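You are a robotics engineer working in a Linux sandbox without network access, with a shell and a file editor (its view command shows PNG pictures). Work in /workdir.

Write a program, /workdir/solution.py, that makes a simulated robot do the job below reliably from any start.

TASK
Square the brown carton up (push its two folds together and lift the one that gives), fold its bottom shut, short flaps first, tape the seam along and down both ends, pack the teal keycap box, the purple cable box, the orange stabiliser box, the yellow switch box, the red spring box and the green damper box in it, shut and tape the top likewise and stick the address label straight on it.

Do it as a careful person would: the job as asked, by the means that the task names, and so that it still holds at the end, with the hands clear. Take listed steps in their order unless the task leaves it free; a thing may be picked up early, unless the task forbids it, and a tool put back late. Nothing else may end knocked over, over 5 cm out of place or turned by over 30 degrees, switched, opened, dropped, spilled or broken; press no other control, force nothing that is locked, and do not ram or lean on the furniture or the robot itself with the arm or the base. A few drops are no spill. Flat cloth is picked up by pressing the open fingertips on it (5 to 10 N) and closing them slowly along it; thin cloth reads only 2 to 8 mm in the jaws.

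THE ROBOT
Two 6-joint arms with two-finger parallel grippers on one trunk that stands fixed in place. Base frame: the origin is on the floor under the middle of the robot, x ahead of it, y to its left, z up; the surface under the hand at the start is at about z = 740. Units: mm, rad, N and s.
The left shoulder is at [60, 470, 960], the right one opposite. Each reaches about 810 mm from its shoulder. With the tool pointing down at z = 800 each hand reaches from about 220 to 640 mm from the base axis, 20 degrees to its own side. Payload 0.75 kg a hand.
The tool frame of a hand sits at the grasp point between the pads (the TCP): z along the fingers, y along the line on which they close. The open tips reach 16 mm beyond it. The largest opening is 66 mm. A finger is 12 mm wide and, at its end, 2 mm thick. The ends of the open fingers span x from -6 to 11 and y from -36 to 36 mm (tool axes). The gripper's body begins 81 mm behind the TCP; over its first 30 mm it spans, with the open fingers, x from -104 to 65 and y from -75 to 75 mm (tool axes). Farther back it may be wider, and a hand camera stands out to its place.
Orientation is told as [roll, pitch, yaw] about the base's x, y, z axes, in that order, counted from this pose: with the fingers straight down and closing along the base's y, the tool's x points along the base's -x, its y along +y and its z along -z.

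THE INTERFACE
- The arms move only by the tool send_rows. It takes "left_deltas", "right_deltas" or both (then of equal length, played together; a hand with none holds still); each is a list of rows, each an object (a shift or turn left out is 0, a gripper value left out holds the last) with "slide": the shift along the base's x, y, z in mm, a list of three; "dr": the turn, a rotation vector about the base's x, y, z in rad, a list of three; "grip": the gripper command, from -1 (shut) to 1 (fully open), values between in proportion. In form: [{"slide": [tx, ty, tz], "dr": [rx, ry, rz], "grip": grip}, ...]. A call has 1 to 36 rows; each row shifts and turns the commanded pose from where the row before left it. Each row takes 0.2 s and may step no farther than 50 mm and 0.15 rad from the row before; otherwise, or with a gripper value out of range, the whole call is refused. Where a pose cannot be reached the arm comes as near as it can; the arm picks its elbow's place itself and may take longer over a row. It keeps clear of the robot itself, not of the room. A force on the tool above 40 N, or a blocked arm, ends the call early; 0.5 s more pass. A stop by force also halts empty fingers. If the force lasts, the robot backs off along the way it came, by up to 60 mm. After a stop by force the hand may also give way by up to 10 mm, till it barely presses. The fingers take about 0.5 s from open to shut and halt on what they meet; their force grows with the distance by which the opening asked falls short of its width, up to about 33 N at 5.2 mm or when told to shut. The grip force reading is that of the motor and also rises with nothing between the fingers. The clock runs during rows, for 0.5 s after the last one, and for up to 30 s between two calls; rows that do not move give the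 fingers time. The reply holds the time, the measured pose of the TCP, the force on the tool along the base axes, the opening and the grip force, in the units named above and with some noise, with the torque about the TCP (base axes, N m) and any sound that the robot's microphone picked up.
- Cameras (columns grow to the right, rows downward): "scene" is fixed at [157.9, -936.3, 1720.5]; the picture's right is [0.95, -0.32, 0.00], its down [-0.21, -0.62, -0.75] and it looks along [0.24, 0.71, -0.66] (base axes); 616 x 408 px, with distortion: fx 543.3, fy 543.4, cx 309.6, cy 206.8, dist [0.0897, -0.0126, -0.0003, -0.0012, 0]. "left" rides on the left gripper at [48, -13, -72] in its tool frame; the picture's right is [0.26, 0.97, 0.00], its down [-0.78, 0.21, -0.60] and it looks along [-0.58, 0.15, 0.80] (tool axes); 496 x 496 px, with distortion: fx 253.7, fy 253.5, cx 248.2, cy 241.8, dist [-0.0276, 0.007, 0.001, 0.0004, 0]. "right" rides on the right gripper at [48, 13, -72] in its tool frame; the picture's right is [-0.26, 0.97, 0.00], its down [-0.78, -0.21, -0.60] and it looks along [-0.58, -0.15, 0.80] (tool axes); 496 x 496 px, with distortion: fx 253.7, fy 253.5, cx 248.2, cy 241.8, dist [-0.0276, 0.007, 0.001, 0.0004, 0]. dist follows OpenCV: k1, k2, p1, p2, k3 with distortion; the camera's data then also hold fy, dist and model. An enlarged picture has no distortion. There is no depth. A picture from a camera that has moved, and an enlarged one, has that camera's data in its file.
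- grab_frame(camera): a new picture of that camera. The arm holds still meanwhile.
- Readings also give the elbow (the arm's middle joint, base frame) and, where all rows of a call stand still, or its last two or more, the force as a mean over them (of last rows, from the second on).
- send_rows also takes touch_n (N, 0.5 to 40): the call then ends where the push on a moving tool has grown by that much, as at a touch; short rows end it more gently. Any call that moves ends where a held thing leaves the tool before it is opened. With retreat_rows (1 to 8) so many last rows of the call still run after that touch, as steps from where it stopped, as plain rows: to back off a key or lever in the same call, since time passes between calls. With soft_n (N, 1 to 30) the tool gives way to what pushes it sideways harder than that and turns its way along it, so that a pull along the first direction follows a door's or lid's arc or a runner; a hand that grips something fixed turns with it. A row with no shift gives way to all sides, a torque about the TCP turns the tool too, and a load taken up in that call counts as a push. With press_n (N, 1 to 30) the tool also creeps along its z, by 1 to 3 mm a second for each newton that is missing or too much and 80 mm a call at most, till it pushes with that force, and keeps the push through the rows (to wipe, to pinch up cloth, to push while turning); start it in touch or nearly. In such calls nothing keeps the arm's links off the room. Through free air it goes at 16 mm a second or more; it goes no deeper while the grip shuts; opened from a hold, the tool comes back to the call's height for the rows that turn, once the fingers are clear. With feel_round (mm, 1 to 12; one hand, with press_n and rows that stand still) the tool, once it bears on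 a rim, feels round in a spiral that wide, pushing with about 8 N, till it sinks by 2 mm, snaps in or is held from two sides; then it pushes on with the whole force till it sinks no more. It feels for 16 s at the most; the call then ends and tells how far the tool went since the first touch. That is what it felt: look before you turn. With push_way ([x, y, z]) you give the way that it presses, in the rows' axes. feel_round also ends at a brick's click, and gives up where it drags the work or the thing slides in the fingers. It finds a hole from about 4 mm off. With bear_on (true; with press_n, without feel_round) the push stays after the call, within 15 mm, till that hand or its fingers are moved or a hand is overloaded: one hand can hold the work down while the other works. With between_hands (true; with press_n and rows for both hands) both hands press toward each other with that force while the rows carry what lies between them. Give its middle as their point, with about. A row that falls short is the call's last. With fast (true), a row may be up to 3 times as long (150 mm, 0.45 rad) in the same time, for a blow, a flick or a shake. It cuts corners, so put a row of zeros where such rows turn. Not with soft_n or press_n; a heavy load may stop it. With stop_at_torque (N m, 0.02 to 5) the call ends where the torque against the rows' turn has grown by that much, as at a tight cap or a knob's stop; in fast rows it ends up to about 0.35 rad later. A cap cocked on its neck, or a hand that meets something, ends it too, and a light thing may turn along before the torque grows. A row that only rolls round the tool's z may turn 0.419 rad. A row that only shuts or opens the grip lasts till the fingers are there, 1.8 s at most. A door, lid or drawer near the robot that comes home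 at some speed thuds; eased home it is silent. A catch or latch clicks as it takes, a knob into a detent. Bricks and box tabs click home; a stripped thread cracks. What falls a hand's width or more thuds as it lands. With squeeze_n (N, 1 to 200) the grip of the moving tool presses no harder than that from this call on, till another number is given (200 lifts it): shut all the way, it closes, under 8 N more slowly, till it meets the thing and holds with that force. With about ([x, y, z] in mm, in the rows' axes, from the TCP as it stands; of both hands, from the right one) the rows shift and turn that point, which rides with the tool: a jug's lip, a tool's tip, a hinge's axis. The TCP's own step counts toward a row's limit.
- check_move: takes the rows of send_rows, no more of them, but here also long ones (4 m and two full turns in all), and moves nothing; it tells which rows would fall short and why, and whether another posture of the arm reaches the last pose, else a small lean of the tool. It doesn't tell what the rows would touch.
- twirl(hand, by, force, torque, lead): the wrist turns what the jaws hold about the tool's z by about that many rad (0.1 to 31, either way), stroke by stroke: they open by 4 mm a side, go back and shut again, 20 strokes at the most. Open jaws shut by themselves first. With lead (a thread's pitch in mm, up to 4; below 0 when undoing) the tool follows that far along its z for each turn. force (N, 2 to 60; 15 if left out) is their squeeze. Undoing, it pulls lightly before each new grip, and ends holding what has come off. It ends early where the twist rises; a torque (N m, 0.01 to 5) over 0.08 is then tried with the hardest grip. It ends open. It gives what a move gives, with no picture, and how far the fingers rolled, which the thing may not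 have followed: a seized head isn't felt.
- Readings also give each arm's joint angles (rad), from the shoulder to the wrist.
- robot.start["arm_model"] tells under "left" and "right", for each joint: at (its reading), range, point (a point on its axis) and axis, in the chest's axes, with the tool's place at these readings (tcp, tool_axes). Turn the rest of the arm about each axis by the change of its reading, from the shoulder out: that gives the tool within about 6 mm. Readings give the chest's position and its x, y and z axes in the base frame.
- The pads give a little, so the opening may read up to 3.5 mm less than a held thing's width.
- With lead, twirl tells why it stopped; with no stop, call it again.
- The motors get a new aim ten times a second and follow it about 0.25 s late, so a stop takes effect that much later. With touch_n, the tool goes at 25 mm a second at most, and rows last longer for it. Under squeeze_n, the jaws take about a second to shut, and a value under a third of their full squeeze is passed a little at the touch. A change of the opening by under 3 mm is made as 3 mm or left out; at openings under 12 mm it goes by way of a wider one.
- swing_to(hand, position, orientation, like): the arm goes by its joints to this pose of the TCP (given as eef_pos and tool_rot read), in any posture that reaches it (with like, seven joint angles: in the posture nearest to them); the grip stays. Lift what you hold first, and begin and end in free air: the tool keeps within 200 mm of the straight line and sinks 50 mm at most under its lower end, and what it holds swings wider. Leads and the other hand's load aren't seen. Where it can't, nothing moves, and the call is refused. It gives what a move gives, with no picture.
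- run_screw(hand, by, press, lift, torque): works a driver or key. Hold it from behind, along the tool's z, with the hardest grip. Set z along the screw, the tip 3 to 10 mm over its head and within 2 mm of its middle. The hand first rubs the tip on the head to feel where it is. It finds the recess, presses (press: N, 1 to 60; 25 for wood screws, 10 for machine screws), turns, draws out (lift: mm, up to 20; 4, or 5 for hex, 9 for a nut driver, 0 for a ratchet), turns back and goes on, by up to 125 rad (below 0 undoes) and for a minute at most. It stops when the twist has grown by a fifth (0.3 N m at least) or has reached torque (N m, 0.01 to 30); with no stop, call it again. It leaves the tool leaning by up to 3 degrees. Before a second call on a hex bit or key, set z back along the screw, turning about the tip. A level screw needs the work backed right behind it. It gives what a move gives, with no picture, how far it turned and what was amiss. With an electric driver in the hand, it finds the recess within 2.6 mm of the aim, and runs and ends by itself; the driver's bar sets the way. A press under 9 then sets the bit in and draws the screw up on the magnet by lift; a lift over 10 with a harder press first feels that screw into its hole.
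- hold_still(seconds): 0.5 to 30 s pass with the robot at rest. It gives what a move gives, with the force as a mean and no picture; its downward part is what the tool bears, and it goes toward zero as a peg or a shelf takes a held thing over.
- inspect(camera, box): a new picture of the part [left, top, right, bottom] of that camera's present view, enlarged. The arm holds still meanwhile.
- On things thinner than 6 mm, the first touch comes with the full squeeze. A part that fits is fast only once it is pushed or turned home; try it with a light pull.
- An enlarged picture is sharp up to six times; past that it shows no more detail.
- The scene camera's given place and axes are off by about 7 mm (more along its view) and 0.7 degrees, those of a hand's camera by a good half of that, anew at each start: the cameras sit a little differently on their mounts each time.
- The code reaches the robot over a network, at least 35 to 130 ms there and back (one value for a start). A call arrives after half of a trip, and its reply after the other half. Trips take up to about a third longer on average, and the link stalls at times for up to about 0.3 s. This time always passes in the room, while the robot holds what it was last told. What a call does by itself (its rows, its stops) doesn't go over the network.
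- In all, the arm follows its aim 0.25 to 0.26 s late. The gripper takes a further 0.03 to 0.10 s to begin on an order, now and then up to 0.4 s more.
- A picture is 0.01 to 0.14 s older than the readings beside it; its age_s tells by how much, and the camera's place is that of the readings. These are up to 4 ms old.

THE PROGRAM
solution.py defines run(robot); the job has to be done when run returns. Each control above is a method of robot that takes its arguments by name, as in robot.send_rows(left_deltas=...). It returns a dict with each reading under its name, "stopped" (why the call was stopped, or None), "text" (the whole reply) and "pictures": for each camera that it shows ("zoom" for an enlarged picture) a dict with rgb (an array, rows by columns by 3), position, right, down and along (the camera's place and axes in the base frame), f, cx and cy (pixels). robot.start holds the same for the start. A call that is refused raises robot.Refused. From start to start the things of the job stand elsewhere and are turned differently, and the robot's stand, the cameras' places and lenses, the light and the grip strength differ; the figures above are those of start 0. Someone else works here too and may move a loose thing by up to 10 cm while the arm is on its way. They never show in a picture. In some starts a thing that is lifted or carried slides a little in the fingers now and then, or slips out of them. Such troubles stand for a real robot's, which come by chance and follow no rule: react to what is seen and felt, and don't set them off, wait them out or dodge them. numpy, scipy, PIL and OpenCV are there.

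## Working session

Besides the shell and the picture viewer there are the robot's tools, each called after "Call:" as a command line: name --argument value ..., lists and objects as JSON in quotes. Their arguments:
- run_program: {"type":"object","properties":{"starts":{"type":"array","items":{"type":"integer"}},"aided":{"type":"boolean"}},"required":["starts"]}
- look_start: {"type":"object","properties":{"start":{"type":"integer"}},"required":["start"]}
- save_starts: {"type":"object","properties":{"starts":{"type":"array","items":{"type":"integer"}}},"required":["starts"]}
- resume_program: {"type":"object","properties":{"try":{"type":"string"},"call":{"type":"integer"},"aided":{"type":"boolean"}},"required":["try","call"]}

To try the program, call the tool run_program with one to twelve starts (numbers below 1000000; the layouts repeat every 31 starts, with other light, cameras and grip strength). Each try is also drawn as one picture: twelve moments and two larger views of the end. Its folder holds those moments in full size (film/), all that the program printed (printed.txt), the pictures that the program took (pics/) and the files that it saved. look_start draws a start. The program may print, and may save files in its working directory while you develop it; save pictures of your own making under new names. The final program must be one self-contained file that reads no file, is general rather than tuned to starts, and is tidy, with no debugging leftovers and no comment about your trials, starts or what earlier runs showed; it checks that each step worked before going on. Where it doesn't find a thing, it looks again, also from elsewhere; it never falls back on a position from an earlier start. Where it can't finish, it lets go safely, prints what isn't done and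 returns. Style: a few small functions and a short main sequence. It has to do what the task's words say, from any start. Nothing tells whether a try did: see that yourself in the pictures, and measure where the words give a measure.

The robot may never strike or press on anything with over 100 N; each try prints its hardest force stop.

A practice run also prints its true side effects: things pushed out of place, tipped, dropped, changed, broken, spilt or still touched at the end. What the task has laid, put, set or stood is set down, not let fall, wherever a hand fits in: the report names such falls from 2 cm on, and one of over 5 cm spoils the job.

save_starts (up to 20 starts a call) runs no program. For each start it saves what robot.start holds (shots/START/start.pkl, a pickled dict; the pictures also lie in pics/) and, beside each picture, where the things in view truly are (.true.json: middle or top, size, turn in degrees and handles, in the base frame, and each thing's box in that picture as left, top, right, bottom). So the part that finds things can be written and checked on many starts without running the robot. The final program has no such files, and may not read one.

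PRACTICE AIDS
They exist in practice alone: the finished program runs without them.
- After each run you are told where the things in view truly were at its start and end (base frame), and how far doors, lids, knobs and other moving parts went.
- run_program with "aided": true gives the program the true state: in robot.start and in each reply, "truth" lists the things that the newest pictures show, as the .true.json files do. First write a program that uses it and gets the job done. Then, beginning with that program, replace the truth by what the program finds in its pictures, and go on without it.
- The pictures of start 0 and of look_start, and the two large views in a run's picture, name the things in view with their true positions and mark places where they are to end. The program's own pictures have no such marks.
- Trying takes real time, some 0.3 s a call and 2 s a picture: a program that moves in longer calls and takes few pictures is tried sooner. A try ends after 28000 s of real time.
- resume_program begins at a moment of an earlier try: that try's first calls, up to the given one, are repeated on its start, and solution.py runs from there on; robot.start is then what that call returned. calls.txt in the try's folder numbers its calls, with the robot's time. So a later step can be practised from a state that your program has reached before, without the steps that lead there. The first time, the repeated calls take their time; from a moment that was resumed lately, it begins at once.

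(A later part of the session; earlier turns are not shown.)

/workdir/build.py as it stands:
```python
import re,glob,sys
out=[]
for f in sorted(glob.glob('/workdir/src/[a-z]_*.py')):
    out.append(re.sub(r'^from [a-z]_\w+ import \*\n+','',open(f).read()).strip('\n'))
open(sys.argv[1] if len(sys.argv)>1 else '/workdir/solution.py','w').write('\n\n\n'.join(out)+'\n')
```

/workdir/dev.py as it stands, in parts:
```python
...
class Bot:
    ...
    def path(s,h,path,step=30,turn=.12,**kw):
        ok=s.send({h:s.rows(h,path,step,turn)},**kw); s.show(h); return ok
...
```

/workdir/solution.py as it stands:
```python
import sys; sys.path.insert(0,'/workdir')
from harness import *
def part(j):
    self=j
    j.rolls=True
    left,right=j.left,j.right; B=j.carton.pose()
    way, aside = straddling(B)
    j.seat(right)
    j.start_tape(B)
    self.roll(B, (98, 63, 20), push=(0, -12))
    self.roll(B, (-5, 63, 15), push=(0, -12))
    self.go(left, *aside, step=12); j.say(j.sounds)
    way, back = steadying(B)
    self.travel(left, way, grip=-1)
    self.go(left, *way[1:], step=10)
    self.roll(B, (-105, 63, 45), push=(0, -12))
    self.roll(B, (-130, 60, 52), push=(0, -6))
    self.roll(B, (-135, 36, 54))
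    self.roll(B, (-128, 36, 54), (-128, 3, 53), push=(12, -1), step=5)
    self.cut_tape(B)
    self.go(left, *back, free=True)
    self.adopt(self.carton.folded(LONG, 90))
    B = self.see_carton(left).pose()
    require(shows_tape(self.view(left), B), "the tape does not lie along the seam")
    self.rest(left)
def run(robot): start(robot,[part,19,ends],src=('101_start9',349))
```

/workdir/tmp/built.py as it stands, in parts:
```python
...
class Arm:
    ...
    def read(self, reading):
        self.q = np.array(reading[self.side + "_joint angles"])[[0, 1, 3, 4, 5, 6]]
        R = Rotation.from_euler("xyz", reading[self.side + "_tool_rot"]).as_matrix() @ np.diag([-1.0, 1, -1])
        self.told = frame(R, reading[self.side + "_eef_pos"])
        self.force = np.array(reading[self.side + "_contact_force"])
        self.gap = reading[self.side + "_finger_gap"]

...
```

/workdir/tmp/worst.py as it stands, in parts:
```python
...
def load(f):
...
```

View /workdir/tmp/m.png

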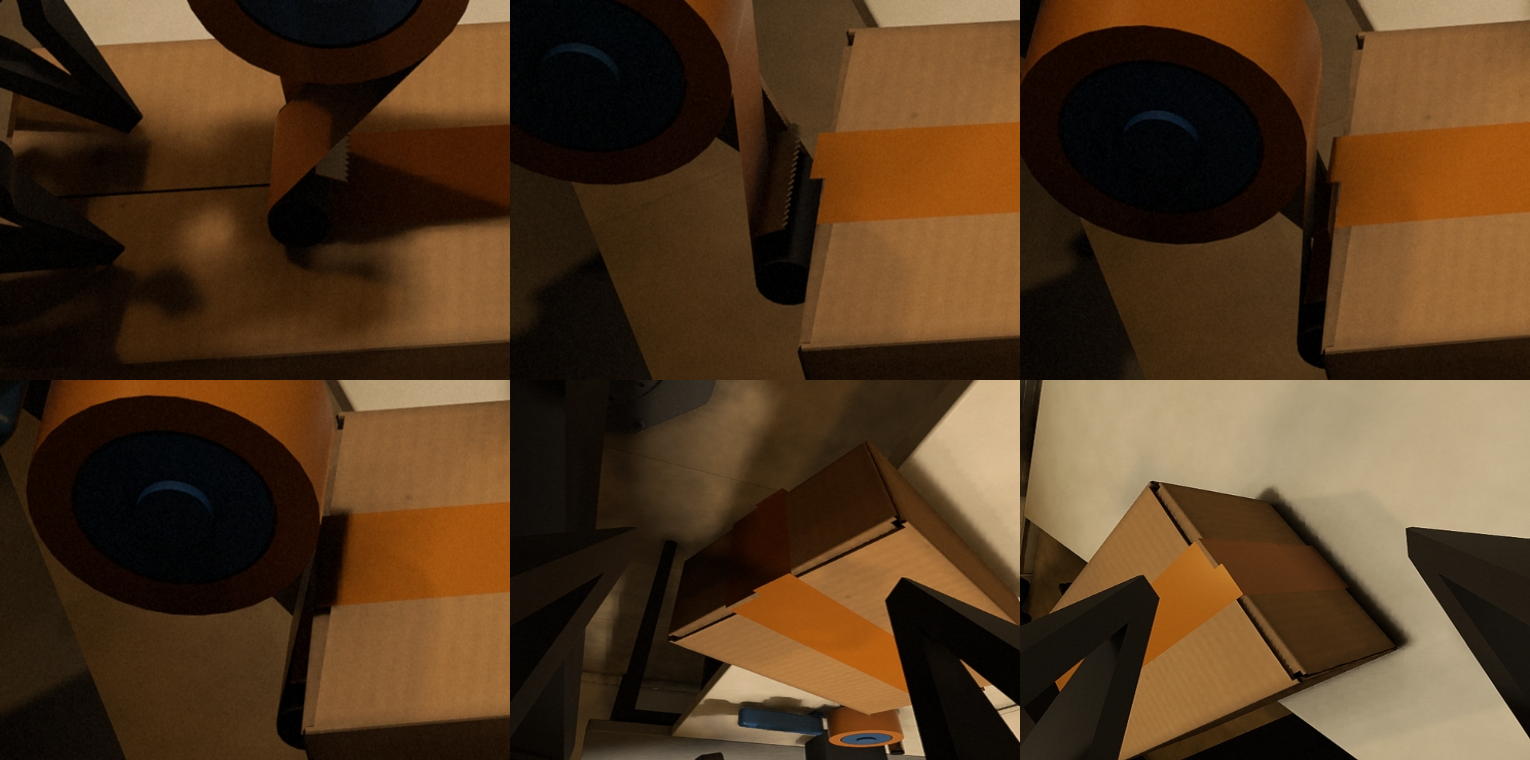

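```bash
cd /workdir; grep -E "\((-128|-130|-132|-135|138|128), " runs/*/printed.txt | grep true | sed 's/runs\///; s/\/printed.txt//' | tail -60 | cut -c1-140
```

```text
073_start0:  344 (-130, 60, 52) read [-136.   -5.   50.] true [-139.   -8.   49.] -51 F [  6. -11.  -7.] 21.6 []
074_start0:  304 128 (138, 0, 5) read [141.   2.   6.] true [137.  -2.   5.] -5 21.6 
074_start0:  308 130 (128, 22, 8) read [128.   1.  25.] true [130.  -2.  25.] -10 21.8 rip
074_start0:  340 143 (-130, 60, 52) read [-136.   -3.   51.] true [-140.   -9.   50.] -51 21.6 
074_start0:  345 147 (-128, -10, 55) read [-125.   -1.  -10.] true [-131.   -3.  -15.] -54 21.6 
074_start0:  347 149 (-128, -15, 47) read [-124.   -1.  -16.] true [-132.   -4.  -21.] -45 21.6 
075_start0:  343 147 (-128, 42, 55) read [-122.    1.   45.] true [-130.  -14.   37.] -53 21.8 
075_start0:  345 149 (-128, 20, 55) read [-120.   -1.   22.] true [-128.  -16.   15.] -53 21.8 
075_start0:  347 151 (-128, 0, 55) read [-120.   -1.    2.] true [-128.  -17.   -5.] -53 21.8 
075_start0:  349 153 (-128, 0, 46) read [-117.   -0.    3.] true [-127.  -13.   -3.] -44 21.8 
075_start0:  351 155 (-130, 0, 39) read [-124.   -1.    2.] true [-134.  -14.   -3.] -37 21.8 
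075_start0:  353 157 (-132, 0, 32) read [-125.   -1.    4.] true [-135.  -11.   -1.] -30 21.8 
075_start0:  355 159 (-135, 2, 25) read [-130.    1.    6.] true [-140.   -8.    2.] -23 21.8 
076_start0:  304 128 (138, 0, 5) read [140.   1.   4.] true [139.   3.   3.] -6 21.6 
076_start0:  308 130 (128, 40, 12) read [117.   5.  44.] true [130.   5.  43.] -16 22.3 rip, rip
076_start0:  338 141 (-130, 60, 52) read [-135.   -2.   49.] true [-136.   -7.   47.] -51 21.6 
076_start0:  344 145 (-128, 0, 55) read [-116.    2.    2.] true [-130.   -2.  -14.] -49 22.8 rip, rip
076_start0:  346 147 (-128, 0, 46) read [-115.    2.    3.] true [-131.   -2.  -11.] -41 22.8 snap
081_start0:  832 329 (138, 0, 5) read [139.   1.   5.] true [138.  -1.   3.] -5 21.6 
081_start0:  836 331 (128, 40, 12) read [115.   8.  42.] true [125.   9.  40.] -15 21.8 rip, rip
081_start0:  867 342 (-130, 60, 52) read [-135.   -4.   51.] true [-133.   -9.   51.] -52 21.6 
081_start0:  872 346 (-128, 0, 55) read [-124.   18.   46.] true [-123.   -1.   50.] -61 21.6 
081_start0:  874 348 (-128, 0, 46) read [-111.   -0.    6.] true [-123.  -11.   -2.] -43 22.3 rip, snap
099_start4:  856 337 (138, 0, 5) read [137.  -1. -17.] true [131.  -5. -20.] -5 21.8 
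102_start9:  859 352 (138, 0, 5) read [141.   3.   2.] true [147.  -2.   0.] -6 21.6 
102_start9:  863 354 (128, 40, 12) read [114.   6.  43.] true [128.   3.  41.] -15 21.8 rip, snap, rip
103_start9:  859 352 (138, 0, 5) read [139.   4.   2.] true [145.  -1.   1.] -6 21.6 
103_start9:  863 354 (128, 40, 12) read [114.   5.  42.] true [127.   0.  40.] -15 21.8 rip, snap, rip
103_start9:  894 367 (-130, 60, 52) read [-130.    0.   60.] true [-117.   -7.   61.] -56 21.8 rip
103_start9:  897 369 (-135, 36, 54) read [-138.    1.   35.] true [-128.   -2.   32.] -55 21.6 
103_start9:  900 371 (-128, 3, 53) read [-116.    3.    5.] true [-121.    5.  -13.] -49 22.9 rip, snap, rip
103_start9:  902 373 (-128, 0, 46) read [-115.    4.    2.] true [-122.    5.  -14.] -42 22.9 snap
```

```bash
cd /workdir; cat src/b_see.py; python3 build.py tmp/built.py; python3 -m pyflakes tmp/built.py 2>&1 | head; python3 - <<'E'
import re,ast
s=open('/workdir/tmp/built.py').read(); t=ast.parse(s)
names=[n.name for n in ast.walk(t) if isinstance(n,(ast.FunctionDef,ast.ClassDef))]+[x.id for n in t.body if isinstance(n,ast.Assign) for tg in n.targets for x in ast.walk(tg) if isinstance(x,ast.Name)]
print([n for n in names if len(re.findall(r'\b'+n+r'\b',s))<2], len(s.splitlines()), max(map(len,s.splitlines())))
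E
```

```text
from a_core import *


# ---------------------------------------------------------------- pictures

class View:
    """A picture of a hand's camera, the place of that camera and the colours as they would be in white light."""

    def __init__(self, picture, arm):
        self.rgb, self.arm, self.q, self.told = picture["rgb"].astype(np.float32), arm, arm.q, camera_frame(picture)
        self.focal, self.middle = vec(picture["f"], picture.get("fy", picture["f"])), vec(picture["cx"], picture["cy"])
        self.dist = np.array(picture.get("dist", np.zeros(5)), float)
        light = self.rgb[::4, ::4].reshape(-1, 3) + 1
        light = light[light.min(axis=1) >= np.percentile(light.min(axis=1), 75)]
        self.white = np.median(light, axis=0)
        self.balance()
        self.place()

    def balance(self):
        white = self.white if self.arm.white is None else self.arm.white
        self.hsv = cv2.cvtColor((self.rgb * (white[1] / self.white[1] / white)).astype(np.float32), cv2.COLOR_RGB2HSV)
        self.dark = (self.hsv[..., 2] < 0.12) | ((self.hsv[..., 2] < 0.36) & (self.hsv[..., 1] < 0.3))

    def place(self):
        """Correct the camera's told place by what is known of the arm's errors."""
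        self.pose = self.arm.true(self.q) @ inverse(self.arm.forward(self.q)) @ self.told @ self.arm.mount
        return self.pose

    def project(self, points):
        x = apply(inverse(self.pose), points)
        u = x[..., :2] / np.maximum(x[..., 2:], 1)
        k1, k2, p1, p2, _ = self.dist
        a, b, r2 = *np.clip(np.moveaxis(u, -1, 0), -2, 2), np.minimum((u ** 2).sum(axis=-1), 3)
        bent = np.stack([2 * p1 * a * b + p2 * (r2 + 2 * a * a), p1 * (r2 + 2 * b * b) + 2 * p2 * a * b], axis=-1)
        return (u * (1 + k1 * r2 + k2 * r2 ** 2)[..., None] + bent) * self.focal + self.middle

    def rays(self, pixels):
        """Unit directions in the camera's own axes."""
        u = cv2.undistortPoints(((np.asarray(pixels, float) - self.middle) / self.focal).reshape(-1, 1, 2), np.eye(3), self.dist)
        rays = np.c_[u.reshape(-1, 2), np.ones(len(u))]
        return rays / np.linalg.norm(rays, axis=1, keepdims=True)

    def mask(self, colours):
        """Where any of the named colours shows."""
        h, s, v = np.moveaxis(self.hsv, -1, 0)
        return np.any([(np.abs((h - hue + 180) % 360 - 180) <= width) & (s >= low) & (s <= high) & (v > least)
                       for hue, width, low, high, least in map(COLOURS.get, colours.split())], axis=0).astype(np.float32)


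COLOURS = {"teal": (176, 28, 0.26, 1, 0.13), "purple": (270, 30, 0.3, 1, 0.13), "orange": (22, 6, 0.62, 1, 0.2),          # hue, its width,
           "yellow": (48, 9, 0.6, 1, 0.2), "red": (3, 11, 0.5, 1, 0.15), "green": (111, 28, 0.35, 1, 0.13),          # saturation from and to,
           "card": (31, 7, 0.33, 0.8, 0.12), "blue": (213, 16, 0.35, 1, 0.13), "white": (0, 180, 0, 0.22, 0.5),          # least brightness
           "tape": (30, 6, 0.7, 1, 0.2), "cool": (205, 150, 0, 1, 0)}


def sample(image, pixels):
    """Values of an image at these pixels; not a number outside it."""
    flat = np.clip(pixels, -9, 9999).reshape(-1, 2).astype(np.float32)
    padded = np.resize(flat, (len(flat) // 1024 + 1, 1024, 2))
    values = cv2.remap(image.astype(np.float32, copy=False), padded, None, cv2.INTER_LINEAR, borderValue=(np.nan,) * 3)
    return values.reshape(-1, *image.shape[2:])[:len(flat)].reshape(pixels.shape[:-1] + image.shape[2:])


def solve(residuals, x, scale, prior, origin=0):
    """One robust Gauss-Newton step. prior tells how far each number is expected to lie from origin."""
    r = residuals(x)
    weight = 1 / (1 + (r / scale) ** 2) / scale
    J = np.array([(residuals(x + step) - r) * 100 * weight for step in np.diag(prior) / 100]).T
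    return x - prior * np.linalg.solve(J.T @ J + np.eye(len(x)), J.T @ (r * weight) + (x - origin) / prior)


def matches(views):
    """Features that two views share: the numbers of the views and the two rays."""
    found, rows, sift = [], [], cv2.SIFT_create(1200, contrastThreshold=0.02, enable_precise_upscale=True)
    for view in views:
        grey = cv2.cvtColor(np.sqrt(view.rgb * 255), cv2.COLOR_RGB2GRAY).astype(np.uint8)
        points, marks = sift.detectAndCompute(grey, 1 - cv2.dilate(view.dark.astype(np.uint8) & (cv2.blur(grey, (9, 9)) < 110), np.ones((7, 7))))
        found.append(None if len(points) < 9 else (view.rays([p.pt for p in points]), np.sqrt(marks / marks.sum(axis=1, keepdims=True))))
    for i, j in combinations([k for k, f in enumerate(found) if f], 2):
        unlike = 1 - found[i][1] @ found[j][1].T
        best, (first, second) = unlike.argmin(axis=1), np.partition(unlike, 1, axis=1)[:, :2].T
        good = (first < 0.6 * second) & (unlike.argmin(axis=0)[best] == np.arange(len(best)))
        rows.append(np.c_[np.tile([i, j], (good.sum(), 1)), found[i][0][good], found[j][0][best[good]]])
    rows = np.concatenate(rows)
    return rows[:, 0].astype(int), rows[:, 1].astype(int), rows[:, 2:5], rows[:, 5:]


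def calibrate(arms, views):
    """Find the errors of both arms and their cameras that make rays to shared features meet. Tells how many then do."""
    i, j, first, second = matches(views)

    def misses(x):
        for arm, part in zip(arms, x.reshape(2, 3, 6)):
            arm.offsets, arm.mount = part[0], nudge(part[1])
            arm.base = frame(p=arm.shoulder) @ nudge(part[2]) @ frame(p=-arm.shoulder)
        poses = np.array([view.place() for view in views])
        a, b = np.einsum("nij,nj->ni", poses[i, :3, :3], first), np.einsum("nij,nj->ni", poses[j, :3, :3], second)
        across_a, across_b = (np.cross(poses[j, :3, 3] - poses[i, :3, 3], ray) for ray in (a, b))
        return views[0].focal[0] * (across_a * b).sum(axis=1) / np.sqrt((across_a ** 2 + across_b ** 2).sum(axis=1) + 1)

    prior = np.tile([0.01, 0.01, 0.015, 0.04, 0.04, 0.04, 0.005, 0.005, 0.005, 3, 3, 8, 0.002, 0.002, 0.001, 5, 5, 3], 2)
    x = np.zeros(36)
    for scale in (40, 20, 10, 5, 3, 2, 1.2, 0.8, 0.8, 0.8):
        x = solve(misses, x, scale, prior)
    return (np.abs(misses(x)) < 0.7).sum()


# ---------------------------------------------------------------- shapes: lists of blocks, each a frame and its half sizes

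EDGES = np.array([np.roll([0, a, b], k) for k in range(3) for a in (-1, 1) for b in (-1, 1)], float)          # their middles


def block(T, low, high):
    return T @ frame(p=(vec(*low) + high) / 2), np.abs(vec(*high) - low) / 2


def disc(T, radius, low, high):
    a, b = radius * np.cos(np.pi / 20), radius * np.sin(np.pi / 20)
    return [block(T @ level(0, 0, 0, yaw), (-a, -b, low), (a, b, high)) for yaw in range(0, 180, 18)]


def placed(T, blocks):
    return [(T @ F, half) for F, half in blocks]


def corners(blocks):
    return np.concatenate([apply(T, half * list(product((-1, 1), repeat=3))) for T, half in blocks])


def stacked(blocks):
    return np.array([T for T, _ in blocks]), np.array([half for _, half in blocks])


def local(blocks, points):
    """The points in the axes of each block."""
    frames, _ = stacked(blocks)
    return (points - frames[:, None, :3, 3]) @ frames[:, :3, :3]


def on_blocks(blocks, which, where):
    frames, halves = stacked(blocks)
    return np.einsum("nij,nj->ni", frames[which, :3, :3], halves[which] * where) + frames[which, :3, 3]


def distance(blocks, points):
    """How far each point lies outside the shape."""
    beyond = np.abs(local(blocks, points)) - stacked(blocks)[1][:, None]
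    return (np.linalg.norm(np.maximum(beyond, 0), axis=2) + np.minimum(beyond.max(axis=2), 0)).min(axis=0)


def meets(blocks, eye, points):
    """How far along the rays from eye through the points they first meet the shape, in lengths of that way."""
    origin, halves = local(blocks, eye[None]), stacked(blocks)[1][:, None]
    way = local(blocks, points) - origin + 1e-9
    enter, leave = ((-halves * np.sign(way) - origin) / way).max(axis=2), ((halves * np.sign(way) - origin) / way).min(axis=2)
    return np.where((enter < leave) & (leave > 0), enter, np.inf).min(axis=0)


def outline(blocks, view):
    """Points on the shape's outline in a view: their blocks, their places on these, and the way outward for one pixel."""
    eye, rows = view.pose[:3, 3], []
    for number, (T, half) in enumerate(blocks):
        facing = (EDGES * apply(inverse(T), eye) > half).sum(axis=1)
        for middle in EDGES[facing == 1]:
            along = (middle == 0) * 1.0
            n = min(40, int(half @ along * view.focal[0] / np.linalg.norm(apply(T, middle * half) - eye) / 2.5))
            rows += [np.r_[number, middle + t * along, T[:3, :3] @ along, T[:3, :3] @ middle] for t in (2 * np.arange(n) + 1) / max(n, 1) - 1]
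    rows = np.reshape(rows, (-1, 10))
    which, where = rows[:, 0].astype(int), rows[:, 1:4]
    points = on_blocks(blocks, which, where)
    depth, out = (points - eye) @ view.pose[:3, 2], np.cross(points - eye, rows[:, 4:7])
    out *= (np.sign((out * rows[:, 7:]).sum(axis=1)) / np.linalg.norm(out, axis=1) * depth / view.focal[0])[:, None]
    keep = (depth > 40) & np.isinf(meets(blocks, eye, points + 1.2 * out)) & np.isinf(meets(blocks, eye, points + 4 * out))
    keep &= np.isfinite(sample(view.dark, view.project(points)))
    return which[keep], where[keep], out[keep]


def borders(view, mask, points, out, reach, on_dark):
    """Where the border of a colour lies near these points: pixels, outward normals, which were found and which are in plain view."""
    pixels = view.project(points)
    normals = view.project(points + out) - pixels
    normals /= np.linalg.norm(normals, axis=1, keepdims=True) + 1e-9
    steps = np.arange(-reach - 2.5, reach + 2.6, 0.5)
    lines = pixels[:, None] + steps[:, None] * normals[:, None]
    rgb, inside, dark = sample(view.rgb, lines), sample(mask, lines), sample(view.dark, lines) * (not on_dark)
    contrast = np.linalg.norm(rgb[:, 6:-4] - rgb[:, 4:-6], axis=2)
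    score = np.nan_to_num(np.sqrt(contrast) * (contrast > 7) * inside[:, :-10] * (1 - 0.8 * inside[:, 10:]) * (1 - dark[:, 10:]))
    best, rows = np.clip((score / (1 + (steps[5:-5] / reach) ** 2)).argmax(axis=1), 1, score.shape[1] - 2), np.arange(len(score))
    before, peak, after = (contrast[rows, best + k] for k in (-1, 0, 1))
    shift = steps[5 + best] + np.clip(np.nan_to_num((before - after) / np.minimum(before - 2 * peak + after, -1e-6)), -2, 2) / 4
    return pixels + shift[:, None] * normals, normals, score[rows, best] > 1, dark[:, len(steps) // 2 + np.array([-5, 5])].max(axis=1) < 0.5


def fit(shape, colour, views, x, prior, reaches=(10, 6, 3, 2)):
    """Fit the outline of shape(x) to a colour in the views. Gives x, the share of the outline that agrees, and its length."""
    masks = [cv2.morphologyEx(view.mask(colour), cv2.MORPH_CLOSE, np.ones((3, 3))) for view in views]
    origin = x = np.asarray(x, float)
    for reach in reaches:
        blocks, seen, plain = shape(x), [], 0
        for view, mask in zip(views, masks):
            which, where, out = outline(blocks, view)
            if len(which):
                pixels, normals, found, clear = borders(view, mask, on_blocks(blocks, which, where), out, reach, colour in ("white", "cool"))
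                seen.append((view, which[found], where[found], pixels[found], normals[found]))
                plain += (clear | found).sum()

        def misses(x):
            blocks = shape(x)
            return np.concatenate([[]] + [((view.project(on_blocks(blocks, which, where)) - pixels) * normals).sum(axis=1)
                                          for view, which, where, pixels, normals in seen])

        for _ in range(3):
            x = solve(misses, x, max(1.2, reach / 2), np.asarray(prior, float), origin)
    agree = (np.abs(misses(x)) < 1.3).sum()
    return x, agree / max(plain, 1), agree


def seek(blocks, colour, views, reach, turning):
    """The level shift and turn, of up to reach mm and turning degrees, that best lays the shape's outline on a colour."""
    middle, step = stacked(blocks)[0][:, :3, 3].mean(axis=0), max(reach / 10, 4)
    shifts = np.array([[x, y, 0] for x in np.arange(-reach, reach + 1, step) for y in np.arange(-reach, reach + 1, step)])
    yaws = np.linspace(-turning, turning, 2 * int(turning / 7) + 1)
    score = np.zeros((len(yaws), len(shifts)))
    for view in views:
        which, where, out = (a[::3] for a in outline(blocks, view))
        if len(which):
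            mask = cv2.GaussianBlur(view.mask(colour) + 0.4 * view.dark, (0, 0), 2)
            for side in (-1, 1):
                points = on_blocks(blocks, which, where) - middle + side * step * out / np.linalg.norm(out, axis=1, keepdims=True)
                for k, yaw in enumerate(yaws):
                    values = sample(mask, view.project(apply(level(*middle, yaw), points) + shifts[:, None]))
                    score[k] -= side * np.nan_to_num(values, nan=0.4).sum(axis=1)
    k, n = np.unravel_index(score.argmax(), score.shape)
    return level(*(middle + shifts[n]), yaws[k]) @ frame(p=-middle)


# ---------------------------------------------------------------- the table from above

CELL = 4.0
PLAN = np.stack(np.meshgrid(np.arange(160, 861, CELL), np.arange(-760, 761, CELL), indexing="ij"), axis=-1)


def cells(z):
    return np.dstack([PLAN, np.full(PLAN.shape[:2], z)])


def around(point, radius):
    return np.linalg.norm(PLAN - point[:2], axis=2) < radius


def plan(views, colour, z):
    """For each cell of the plan, the share of the views that show this colour there at height z. Dark may be a finger."""
    shown, seen = np.zeros(PLAN.shape[:2]), np.full(PLAN.shape[:2], 0.3)
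    for view in views:
        pixels, way = view.project(cells(z)), view.pose[:3, 3] - cells(z)
        weight = np.nan_to_num(1 - 0.8 * sample(view.dark, pixels)) * np.maximum(way[..., 2] / np.linalg.norm(way, axis=2), 0) ** 2
        shown, seen = shown + weight * np.nan_to_num(sample(view.mask(colour), pixels)), seen + weight
    return (shown / seen).astype(np.float32)


def footprint(blocks, yaw):
    """A patch of cells round a shape that is turned by yaw: how far each lies outside it, seen from above."""
    n = int(max(np.linalg.norm(T[:2, 3]) + np.hypot(*half[:2]) for T, half in blocks) / CELL) + 6
    patch = np.stack(np.meshgrid(*[np.arange(-n, n + 1) * CELL] * 2, 0, indexing="ij"), axis=-1).reshape(-1, 3)
    return distance([(level(0, 0, -T[2, 3], yaw) @ T, half) for T, half in blocks], patch).reshape(2 * n + 1, -1)


def best_place(image, blocks, allowed, yaws):
    """Where on a plan a shape is filled best and its surroundings least: x, y and yaw."""
    found = []
    for yaw in yaws:
        beyond = footprint(blocks, yaw)
        inner, ring = beyond < 0, (beyond > 3) & (beyond < 16)
        score = cv2.filter2D(image, -1, inner / inner.sum() - 1.5 * ring / ring.sum(), borderType=cv2.BORDER_CONSTANT) + 3 * allowed
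        found.append((score.max(), *PLAN.reshape(-1, 2)[score.argmax()], yaw))
    return max(found)[1:]


def table_top(views):
    """The cells of the plan that the white table covers."""
    white = ((plan(views, "white", TABLE) > 0.45) & (PLAN[..., 0] < 660)).astype(np.uint8)
    _, labels, sizes, _ = cv2.connectedComponentsWithStats(cv2.morphologyEx(white, cv2.MORPH_OPEN, np.ones((3, 3))))
    pieces = np.isin(labels, 1 + np.flatnonzero(sizes[1:, 4] > 600))
    return cv2.fillConvexPoly(np.zeros_like(white), cv2.convexHull(cv2.findNonZero(pieces.astype(np.uint8))), 1) > 0
python3.13: No module named pyflakes
['run'] 1620 156
```

```bash
cd /workdir; cp -r src old/src_103; python3 build.py; python3 -c "import ast;ast.parse(open('solution.py').read())"; wc solution.py
```

```text
 1620 11135 85120 solution.py
```

Call:
run_program --starts '[326,327,329]'

```text
start 326: the program ran to its end; ended at 946 s after 372 calls; force stops 0; side effects: none; picture: runs/104_start326/film.png
truly, at the start (base frame, mm): brown carton middle [476.0, 90.0, 742.0], turned -90.0 degrees; teal keycap box middle [443.0, 306.0, 758.0], turned 32.0 degrees; brown carton inside top [434.0, 90.0, 823.0], turned -90.0 degrees; purple cable box middle [676.0, 466.0, 758.0], turned -111.0 degrees; orange stabiliser box middle [613.0, 286.0, 758.0], turned -70.0 degrees; yellow switch box middle [385.0, 484.0, 758.0], turned 132.0 degrees; red spring box middle [323.0, 397.0, 758.0], turned -177.0 degrees; green damper box middle [573.0, 428.0, 758.0], turned -62.0 degrees; address label middle [561.0, -400.0, 815.0], turned -90.0 degrees; brown carton back bottom flap middle [387.0, -70.0, 751.0], turned to 0.0 degrees (shut 90.0, open 0.0); brown carton right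 bottom flap middle [391.0, -105.0, 745.0], turned to -0.0 degrees (shut 90.0, open 0.0); brown carton front bottom flap middle [387.0, 90.0, 742.0], turned to 0.0 degrees (shut 90.0, open 0.0); brown carton left bottom flap middle [391.0, 125.0, 748.0], turned to 0.0 degrees (shut 90.0, open 0.0); brown carton back wall middle [476.0, -70.0, 751.0], turned to 178.0 degrees (shut 90.0, open 0.0); brown carton right wall middle [476.0, -105.0, 745.0], turned to 2.0 degrees (shut 90.0, open 0.0); brown carton left wall middle [476.0, 125.0, 748.0], turned to 2.0 degrees (shut 90.0, open 0.0)
truly, at the end (base frame, mm): brown carton middle [349.0, -55.0, 790.0], turned 157.0 degrees; address label middle [386.0, -24.0, 840.0], turned -113.0 degrees
truly, parts that move: brown carton back bottom flap turns from 90 (shut) to 0 (open) degrees: 0 at the start, -2.1 to 90.3 on the way, 90 at the end; brown carton right bottom flap turns from 90 (shut) to 0 (open) degrees: -0 at the start, -0 to 149.6 on the way, 89.7 at the end; brown carton front bottom flap turns from 90 (shut) to 0 (open) degrees: 0 at the start, 0 to 90.3 on the way, 90 at the end; brown carton left bottom flap turns from 90 (shut) to 0 (open) degrees: 0 at the start, 0 to 149.3 on the way, 89.7 at the end; brown carton back wall turns from 90 (shut) to 0 (open) degrees: 178 at the start, 45 to 178 on the way, 92.4 at the end; brown carton right wall turns from 90 (shut) to 0 (open) degrees: 2 at the start, 2 to 135 on the way, 87.6 at the end; brown carton left wall turns from 90 (shut) to 0 (open) degrees: 2 at the start, 2 to 96.8 on the way, 87.6 at the end; brown carton left top flap turns from 90 (shut) to 0 (open) degrees: 0 at the start, 0 to 99.9 on the way, 89.9 at the end
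The carton is packed, taped and labelled.

start 327: the program ran to its end; ended at 976 s after 386 calls; force stops 0; side effects: none; picture: runs/104_start327/film.png
truly, at the start (base frame, mm): brown carton middle [440.0, 144.0, 742.0], turned -80.0 degrees; teal keycap box middle [403.0, 468.0, 758.0], turned -179.0 degrees; brown carton inside top [399.0, 137.0, 823.0], turned -80.0 degrees; purple cable box middle [441.0, 329.0, 758.0], turned 160.0 degrees; orange stabiliser box middle [610.0, 406.0, 758.0], turned -40.0 degrees; yellow switch box middle [297.0, 466.0, 758.0], turned 13.0 degrees; red spring box middle [318.0, 358.0, 758.0], turned 123.0 degrees; green damper box middle [511.0, 514.0, 758.0], turned -71.0 degrees; address label middle [578.0, -375.0, 815.0], turned -88.0 degrees; brown carton back bottom flap middle [381.0, -29.0, 751.0], turned to 0.0 degrees (shut 90.0, open 0.0); brown carton front bottom flap middle [353.0, 129.0, 742.0], turned to 0.0 degrees (shut 90.0, open 0.0); brown carton left bottom flap middle [350.0, 164.0, 748.0], turned to 0.0 degrees (shut 90.0, open 0.0); brown carton back wall middle [469.0, -13.0, 751.0], turned to 178.0 degrees (shut 90.0, open 0.0); brown carton left wall middle [434.0, 179.0, 748.0], turned to 2.0 degrees (shut 90.0, open 0.0); brown carton back top flap middle [556.0, 3.0, 751.0], turned to 0.0 degrees (shut 90.0, open 0.0); brown carton front top flap middle [528.0, 160.0, 742.0], turned to 0.0 degrees (shut 90.0, open 0.0)
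truly, at the end (base frame, mm): brown carton middle [340.0, -55.0, 790.0], turned 158.0 degrees; address label middle [377.0, -23.0, 840.0], turned -112.0 degrees
truly, parts that move: brown carton back bottom flap turns from 90 (shut) to 0 (open) degrees: 0 at the start, -2 to 90.3 on the way, 90 at the end; brown carton front bottom flap turns from 90 (shut) to 0 (open) degrees: 0 at the start, 0 to 90.3 on the way, 90 at the end; brown carton left bottom flap turns from 90 (shut) to 0 (open) degrees: 0 at the start, 0 to 149.4 on the way, 89.7 at the end; brown carton back wall turns from 90 (shut) to 0 (open) degrees: 178 at the start, 45 to 178 on the way, 92.4 at the end; brown carton left wall turns from 90 (shut) to 0 (open) degrees: 2 at the start, 2 to 96.6 on the way, 87.6 at the end; brown carton back top flap turns from 90 (shut) to 0 (open) degrees: 0 at the start, -96.2 to 90.3 on the way, 90 at the end; brown carton front top flap turns from 90 (shut) to 0 (open) degrees: 0 at the start, -95 to 90.3 on the way, 90.2 at the end; brown carton left top flap turns from 90 (shut) to 0 (open) degrees: 0 at the start, 0 to 99.9 on the way, 89.9 at the end
The carton is packed, taped and labelled.

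start 329: the program ran to its end; ended at 1003 s after 398 calls; force stops 1, the hardest at 40 N; side effects: none; picture: runs/104_start329/film.png
truly, at the start (base frame, mm): brown carton middle [476.0, 140.0, 742.0], turned -90.0 degrees; teal keycap box middle [685.0, 372.0, 758.0], turned 161.0 degrees; brown carton inside top [434.0, 140.0, 823.0], turned -90.0 degrees; purple cable box middle [504.0, 538.0, 758.0], turned -171.0 degrees; orange stabiliser box middle [663.0, 212.0, 758.0], turned -41.0 degrees; yellow switch box middle [631.0, 512.0, 758.0], turned 10.0 degrees; red spring box middle [358.0, 497.0, 758.0], turned -41.0 degrees; green damper box middle [360.0, 353.0, 758.0], turned -13.0 degrees; address label middle [561.0, -350.0, 815.0], turned -90.0 degrees; brown carton back bottom flap middle [387.0, -20.0, 751.0], turned to 0.0 degrees (shut 90.0, open 0.0); brown carton front bottom flap middle [387.0, 140.0, 742.0], turned to 0.0 degrees (shut 90.0, open 0.0); brown carton left bottom flap middle [391.0, 175.0, 748.0], turned to 0.0 degrees (shut 90.0, open 0.0); brown carton back wall middle [476.0, -20.0, 751.0], turned to 178.0 degrees (shut 90.0, open 0.0); brown carton left wall middle [476.0, 175.0, 748.0], turned to 2.0 degrees (shut 90.0, open 0.0); brown carton back top flap middle [565.0, -20.0, 751.0], turned to 0.0 degrees (shut 90.0, open 0.0); palm cover middle [591.0, 665.0, 752.0], turned -95.0 degrees
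truly, at the end (base frame, mm): brown carton middle [335.0, -46.0, 790.0], turned 156.0 degrees; address label middle [369.0, -17.0, 840.0], turned -114.0 degrees
truly, parts that move: brown carton back bottom flap turns from 90 (shut) to 0 (open) degrees: 0 at the start, -2.1 to 90.3 on the way, 90 at the end; brown carton front bottom flap turns from 90 (shut) to 0 (open) degrees: 0 at the start, 0 to 90.3 on the way, 90 at the end; brown carton left bottom flap turns from 90 (shut) to 0 (open) degrees: 0 at the start, 0 to 149.1 on the way, 89.7 at the end; brown carton back wall turns from 90 (shut) to 0 (open) degrees: 178 at the start, 45 to 178 on the way, 92.4 at the end; brown carton left wall turns from 90 (shut) to 0 (open) degrees: 2 at the start, 2 to 96.7 on the way, 87.6 at the end; brown carton back top flap turns from 90 (shut) to 0 (open) degrees: 0 at the start, -96.8 to 90.3 on the way, 90.1 at the end; brown carton left top flap turns from 90 (shut) to 0 (open) degrees: 0 at the start, -1.7 to 99.9 on the way, 89.9 at the end; brown carton right bottom flap turns from 90 (shut) to 0 (open) degrees: -0 at the start, -0 to 149.2 on the way, 89.7 at the end
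Mishap: stopped in row 4 (right hand): the force on the tool passed its limit at 40 N (the readings are from after the stop)
The carton is packed, taped and labelled.
```

```bash
cd /workdir; ls runs/104_start329/pics | grep png | tr '\n' ' '; cat runs/104_start329/pics/$(ls runs/104_start329/pics | grep json | tail -1); ls runs/104_start329 runs/104_start329/film
```

```text
000_left.png 000_right.png 000_scene.png 002_left.png 003_right.png 006_left.png 007_right.png 009_left.png 010_right.png 013_left.png 014_right.png 016_left.png 017_right.png 020_left.png 021_right.png 023_left.png 024_right.png 027_left.png 029_left.png 036_left.png 049_left.png 051_right.png 066_left.png 069_right.png 083_left.png 085_right.png 088_left.png 090_right.png 102_left.png 104_right.png 114_left.png 116_right.png 129_left.png 131_right.png 140_left.png 142_right.png 144_right.png 147_right.png 152_right.png 154_left.png 160_right.png 179_left.png 180_left.png 183_right.png 198_left.png 200_right.png 209_left.png 211_right.png 213_left.png 215_left.png 222_left.png 228_left.png 230_left.png 237_right.png 239_left.png 246_left.png 248_left.png 255_right.png 258_left.png 265_left.png 267_left.png 273_left.png 279_left.png 281_left.png 288_right.png 290_left.png 296_left.png 298_left.png 304_right.png 308_left.png 315_left.png 317_left.png 323_right.png 327_left.png 333_left.png 335_left.png 341_right.png 344_left.png 350_left.png 352_right.png 369_left.png 371_right.png 373_right.png 375_right.png 380_right.png 382_left.png 388_right.png 405_left.png 406_left.png 412_right.png 418_left.png 420_right.png 424_right.png 426_right.png 434_left.png 449_left.png {"position": [271.4, 138.9, 1079.3], "right": [0.8377, 0.5437, -0.0511], "down": [0.3735, -0.5021, 0.78], "along": [0.3985, -0.6725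, -0.6236], "f": 253.7, "cx": 248.2, "cy": 241.8, "fy": 253.5, "dist": [-0.0276, 0.007, 0.001, 0.0004, 0], "model": "radial", "age_s": 0.041}runs/104_start329:
calls.txt
film
film.png
pics
printed.txt
solution.py

runs/104_start329/film:
00_0s.png
01_56s.png
02_84s.png
03_125s.png
04_178s.png
05_231s.png
06_326s.png
07_404s.png
08_565s.png
09_791s.png
10_879s.png
11_1003s.png
```

View /workdir/runs/104_start329/film.png

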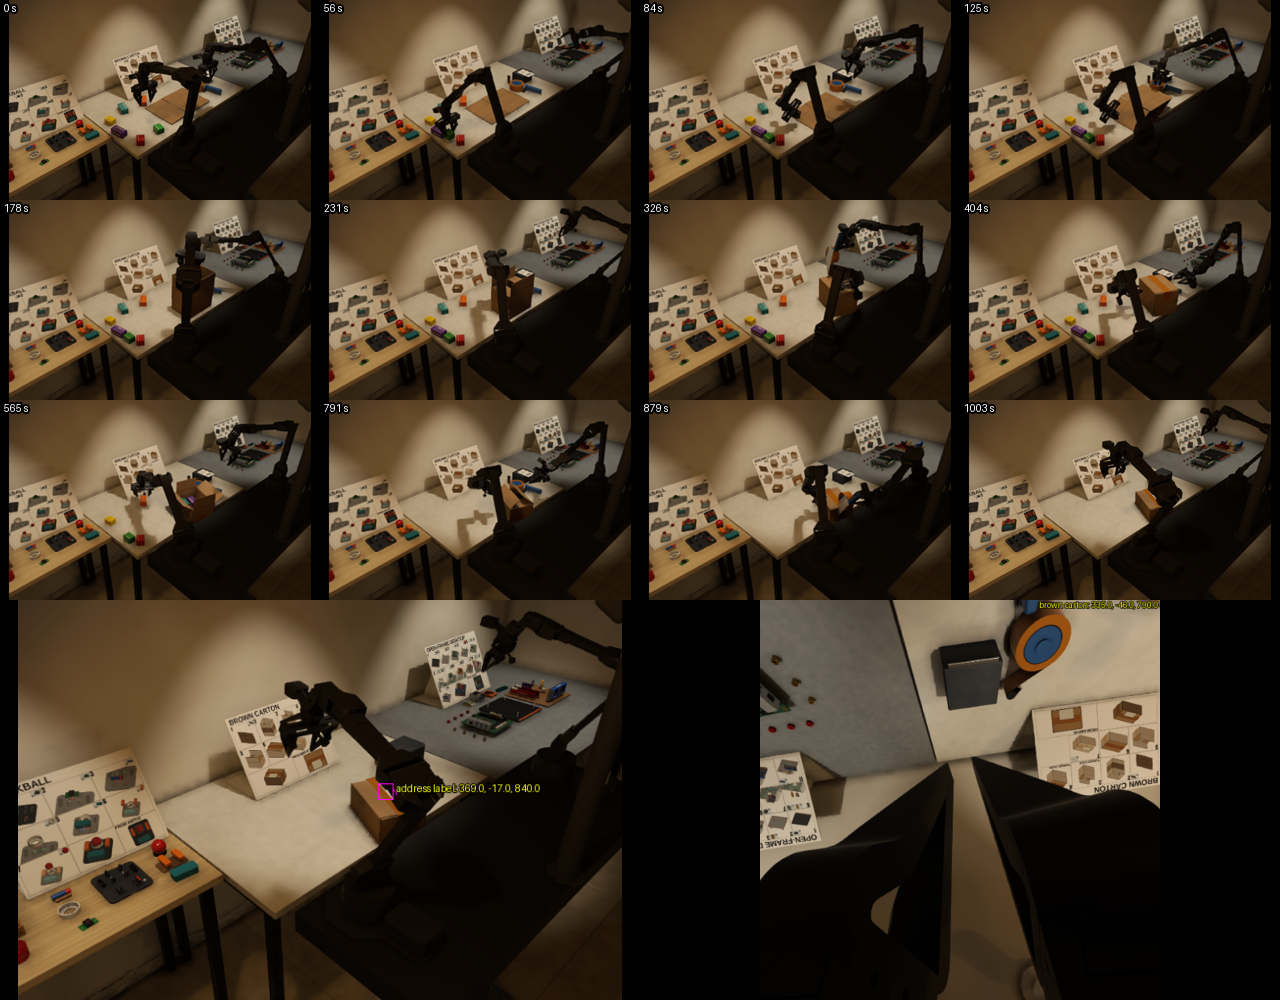

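```bash
cd /workdir; cat > tmp/ver.py <<'E'
import cv2,glob,numpy as np,sys,json,os
def crop(f,pt,r=150):
    c=json.load(open(f[:-3]+'json')); x=np.array([c['right'],c['down'],c['along']])@(np.array(pt,float)-c['position']); u=x[:2]/x[2]*c['f']+[c['cx'],c['cy']]
    k=r*c['f']/x[2]; M=np.array([[130/k,0,150-u[0]*130/k],[0,130/k,130-u[1]*130/k]]); im=cv2.warpAffine(cv2.imread(f),M,(300,260),flags=cv2.INTER_CUBIC)
    im=(255*(im/255)**.75).astype(np.uint8); cv2.putText(im,f.split('/')[-3][9:]+' '+os.path.basename(f)[:5],(3,14),0,.45,(0,255,0),1); return im
rows=[]
for run in sys.argv[1:]:
    fs=sorted(glob.glob(f'/workdir/runs/{run}/pics/*.png')); n=[int(os.path.basename(f)[:3]) for f in fs]; L=['left' in f for f in fs]
    tp=[i for i in range(1,len(fs)) if L[i] and L[i-1] and n[i]==n[i-1]+1]
    pairs=[i for i in range(1,len(fs)) if L[i-1] and not L[i] and n[i]-n[i-1]<=3 and n[i]>22]
    a,b=tp[0],tp[-1]; flip=[i for i in pairs if i>a][0]; shut=[i for i in pairs if i<b]; shut=[i for i in shut if n[i]-n[i-1]<=3][-2]
    rows.append(np.hstack([crop(fs[a],(380,-15,900)),crop(fs[flip-1],(364,26,800)),crop(fs[flip],(364,26,800)),crop(fs[shut-1],(364,26,800),120),crop(fs[b],(364,26,820)),crop(fs[-1],(364,26,820))]))
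cv2.imwrite('/workdir/tmp/m.png',np.vstack(rows))
E
python3 tmp/ver.py 104_start32{6,7,9}; tail -48 runs/104_start329/calls.txt | tr '\n' ';'
```

```text
351 879.0 s send_rows;352 882.4 s send_rows;353 885.7 s send_rows;354 889.5 s send_rows;355 889.6 s grab_frame;356 889.8 s grab_frame;357 892.9 s send_rows;358 894.2 s send_rows;359 897.0 s send_rows;360 898.2 s send_rows;361 903.4 s send_rows;362 903.4 s grab_frame;363 905.4 s send_rows;364 907.0 s send_rows;365 909.2 s send_rows;366 911.6 s send_rows;367 914.4 s send_rows;368 914.5 s grab_frame;369 917.7 s send_rows;370 917.7 s grab_frame;371 925.7 s send_rows;372 928.7 s send_rows;373 928.8 s grab_frame;374 930.3 s send_rows;375 930.4 s grab_frame;376 931.8 s send_rows;377 933.8 s send_rows;378 934.9 s send_rows;379 940.3 s send_rows;380 943.1 s send_rows;381 949.4 s send_rows;382 950.7 s send_rows;383 950.8 s grab_frame;384 954.8 s send_rows;385 956.0 s send_rows;386 961.0 s send_rows;387 962.4 s send_rows;388 966.3 s send_rows;389 973.4 s send_rows;390 974.6 s send_rows;391 976.0 s send_rows;392 983.8 s send_rows;393 991.6 s send_rows;394 994.8 s send_rows;395 996.9 s send_rows;396 999.5 s send_rows;397 999.5 s grab_frame;398 1003.3 s send_rows;
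```

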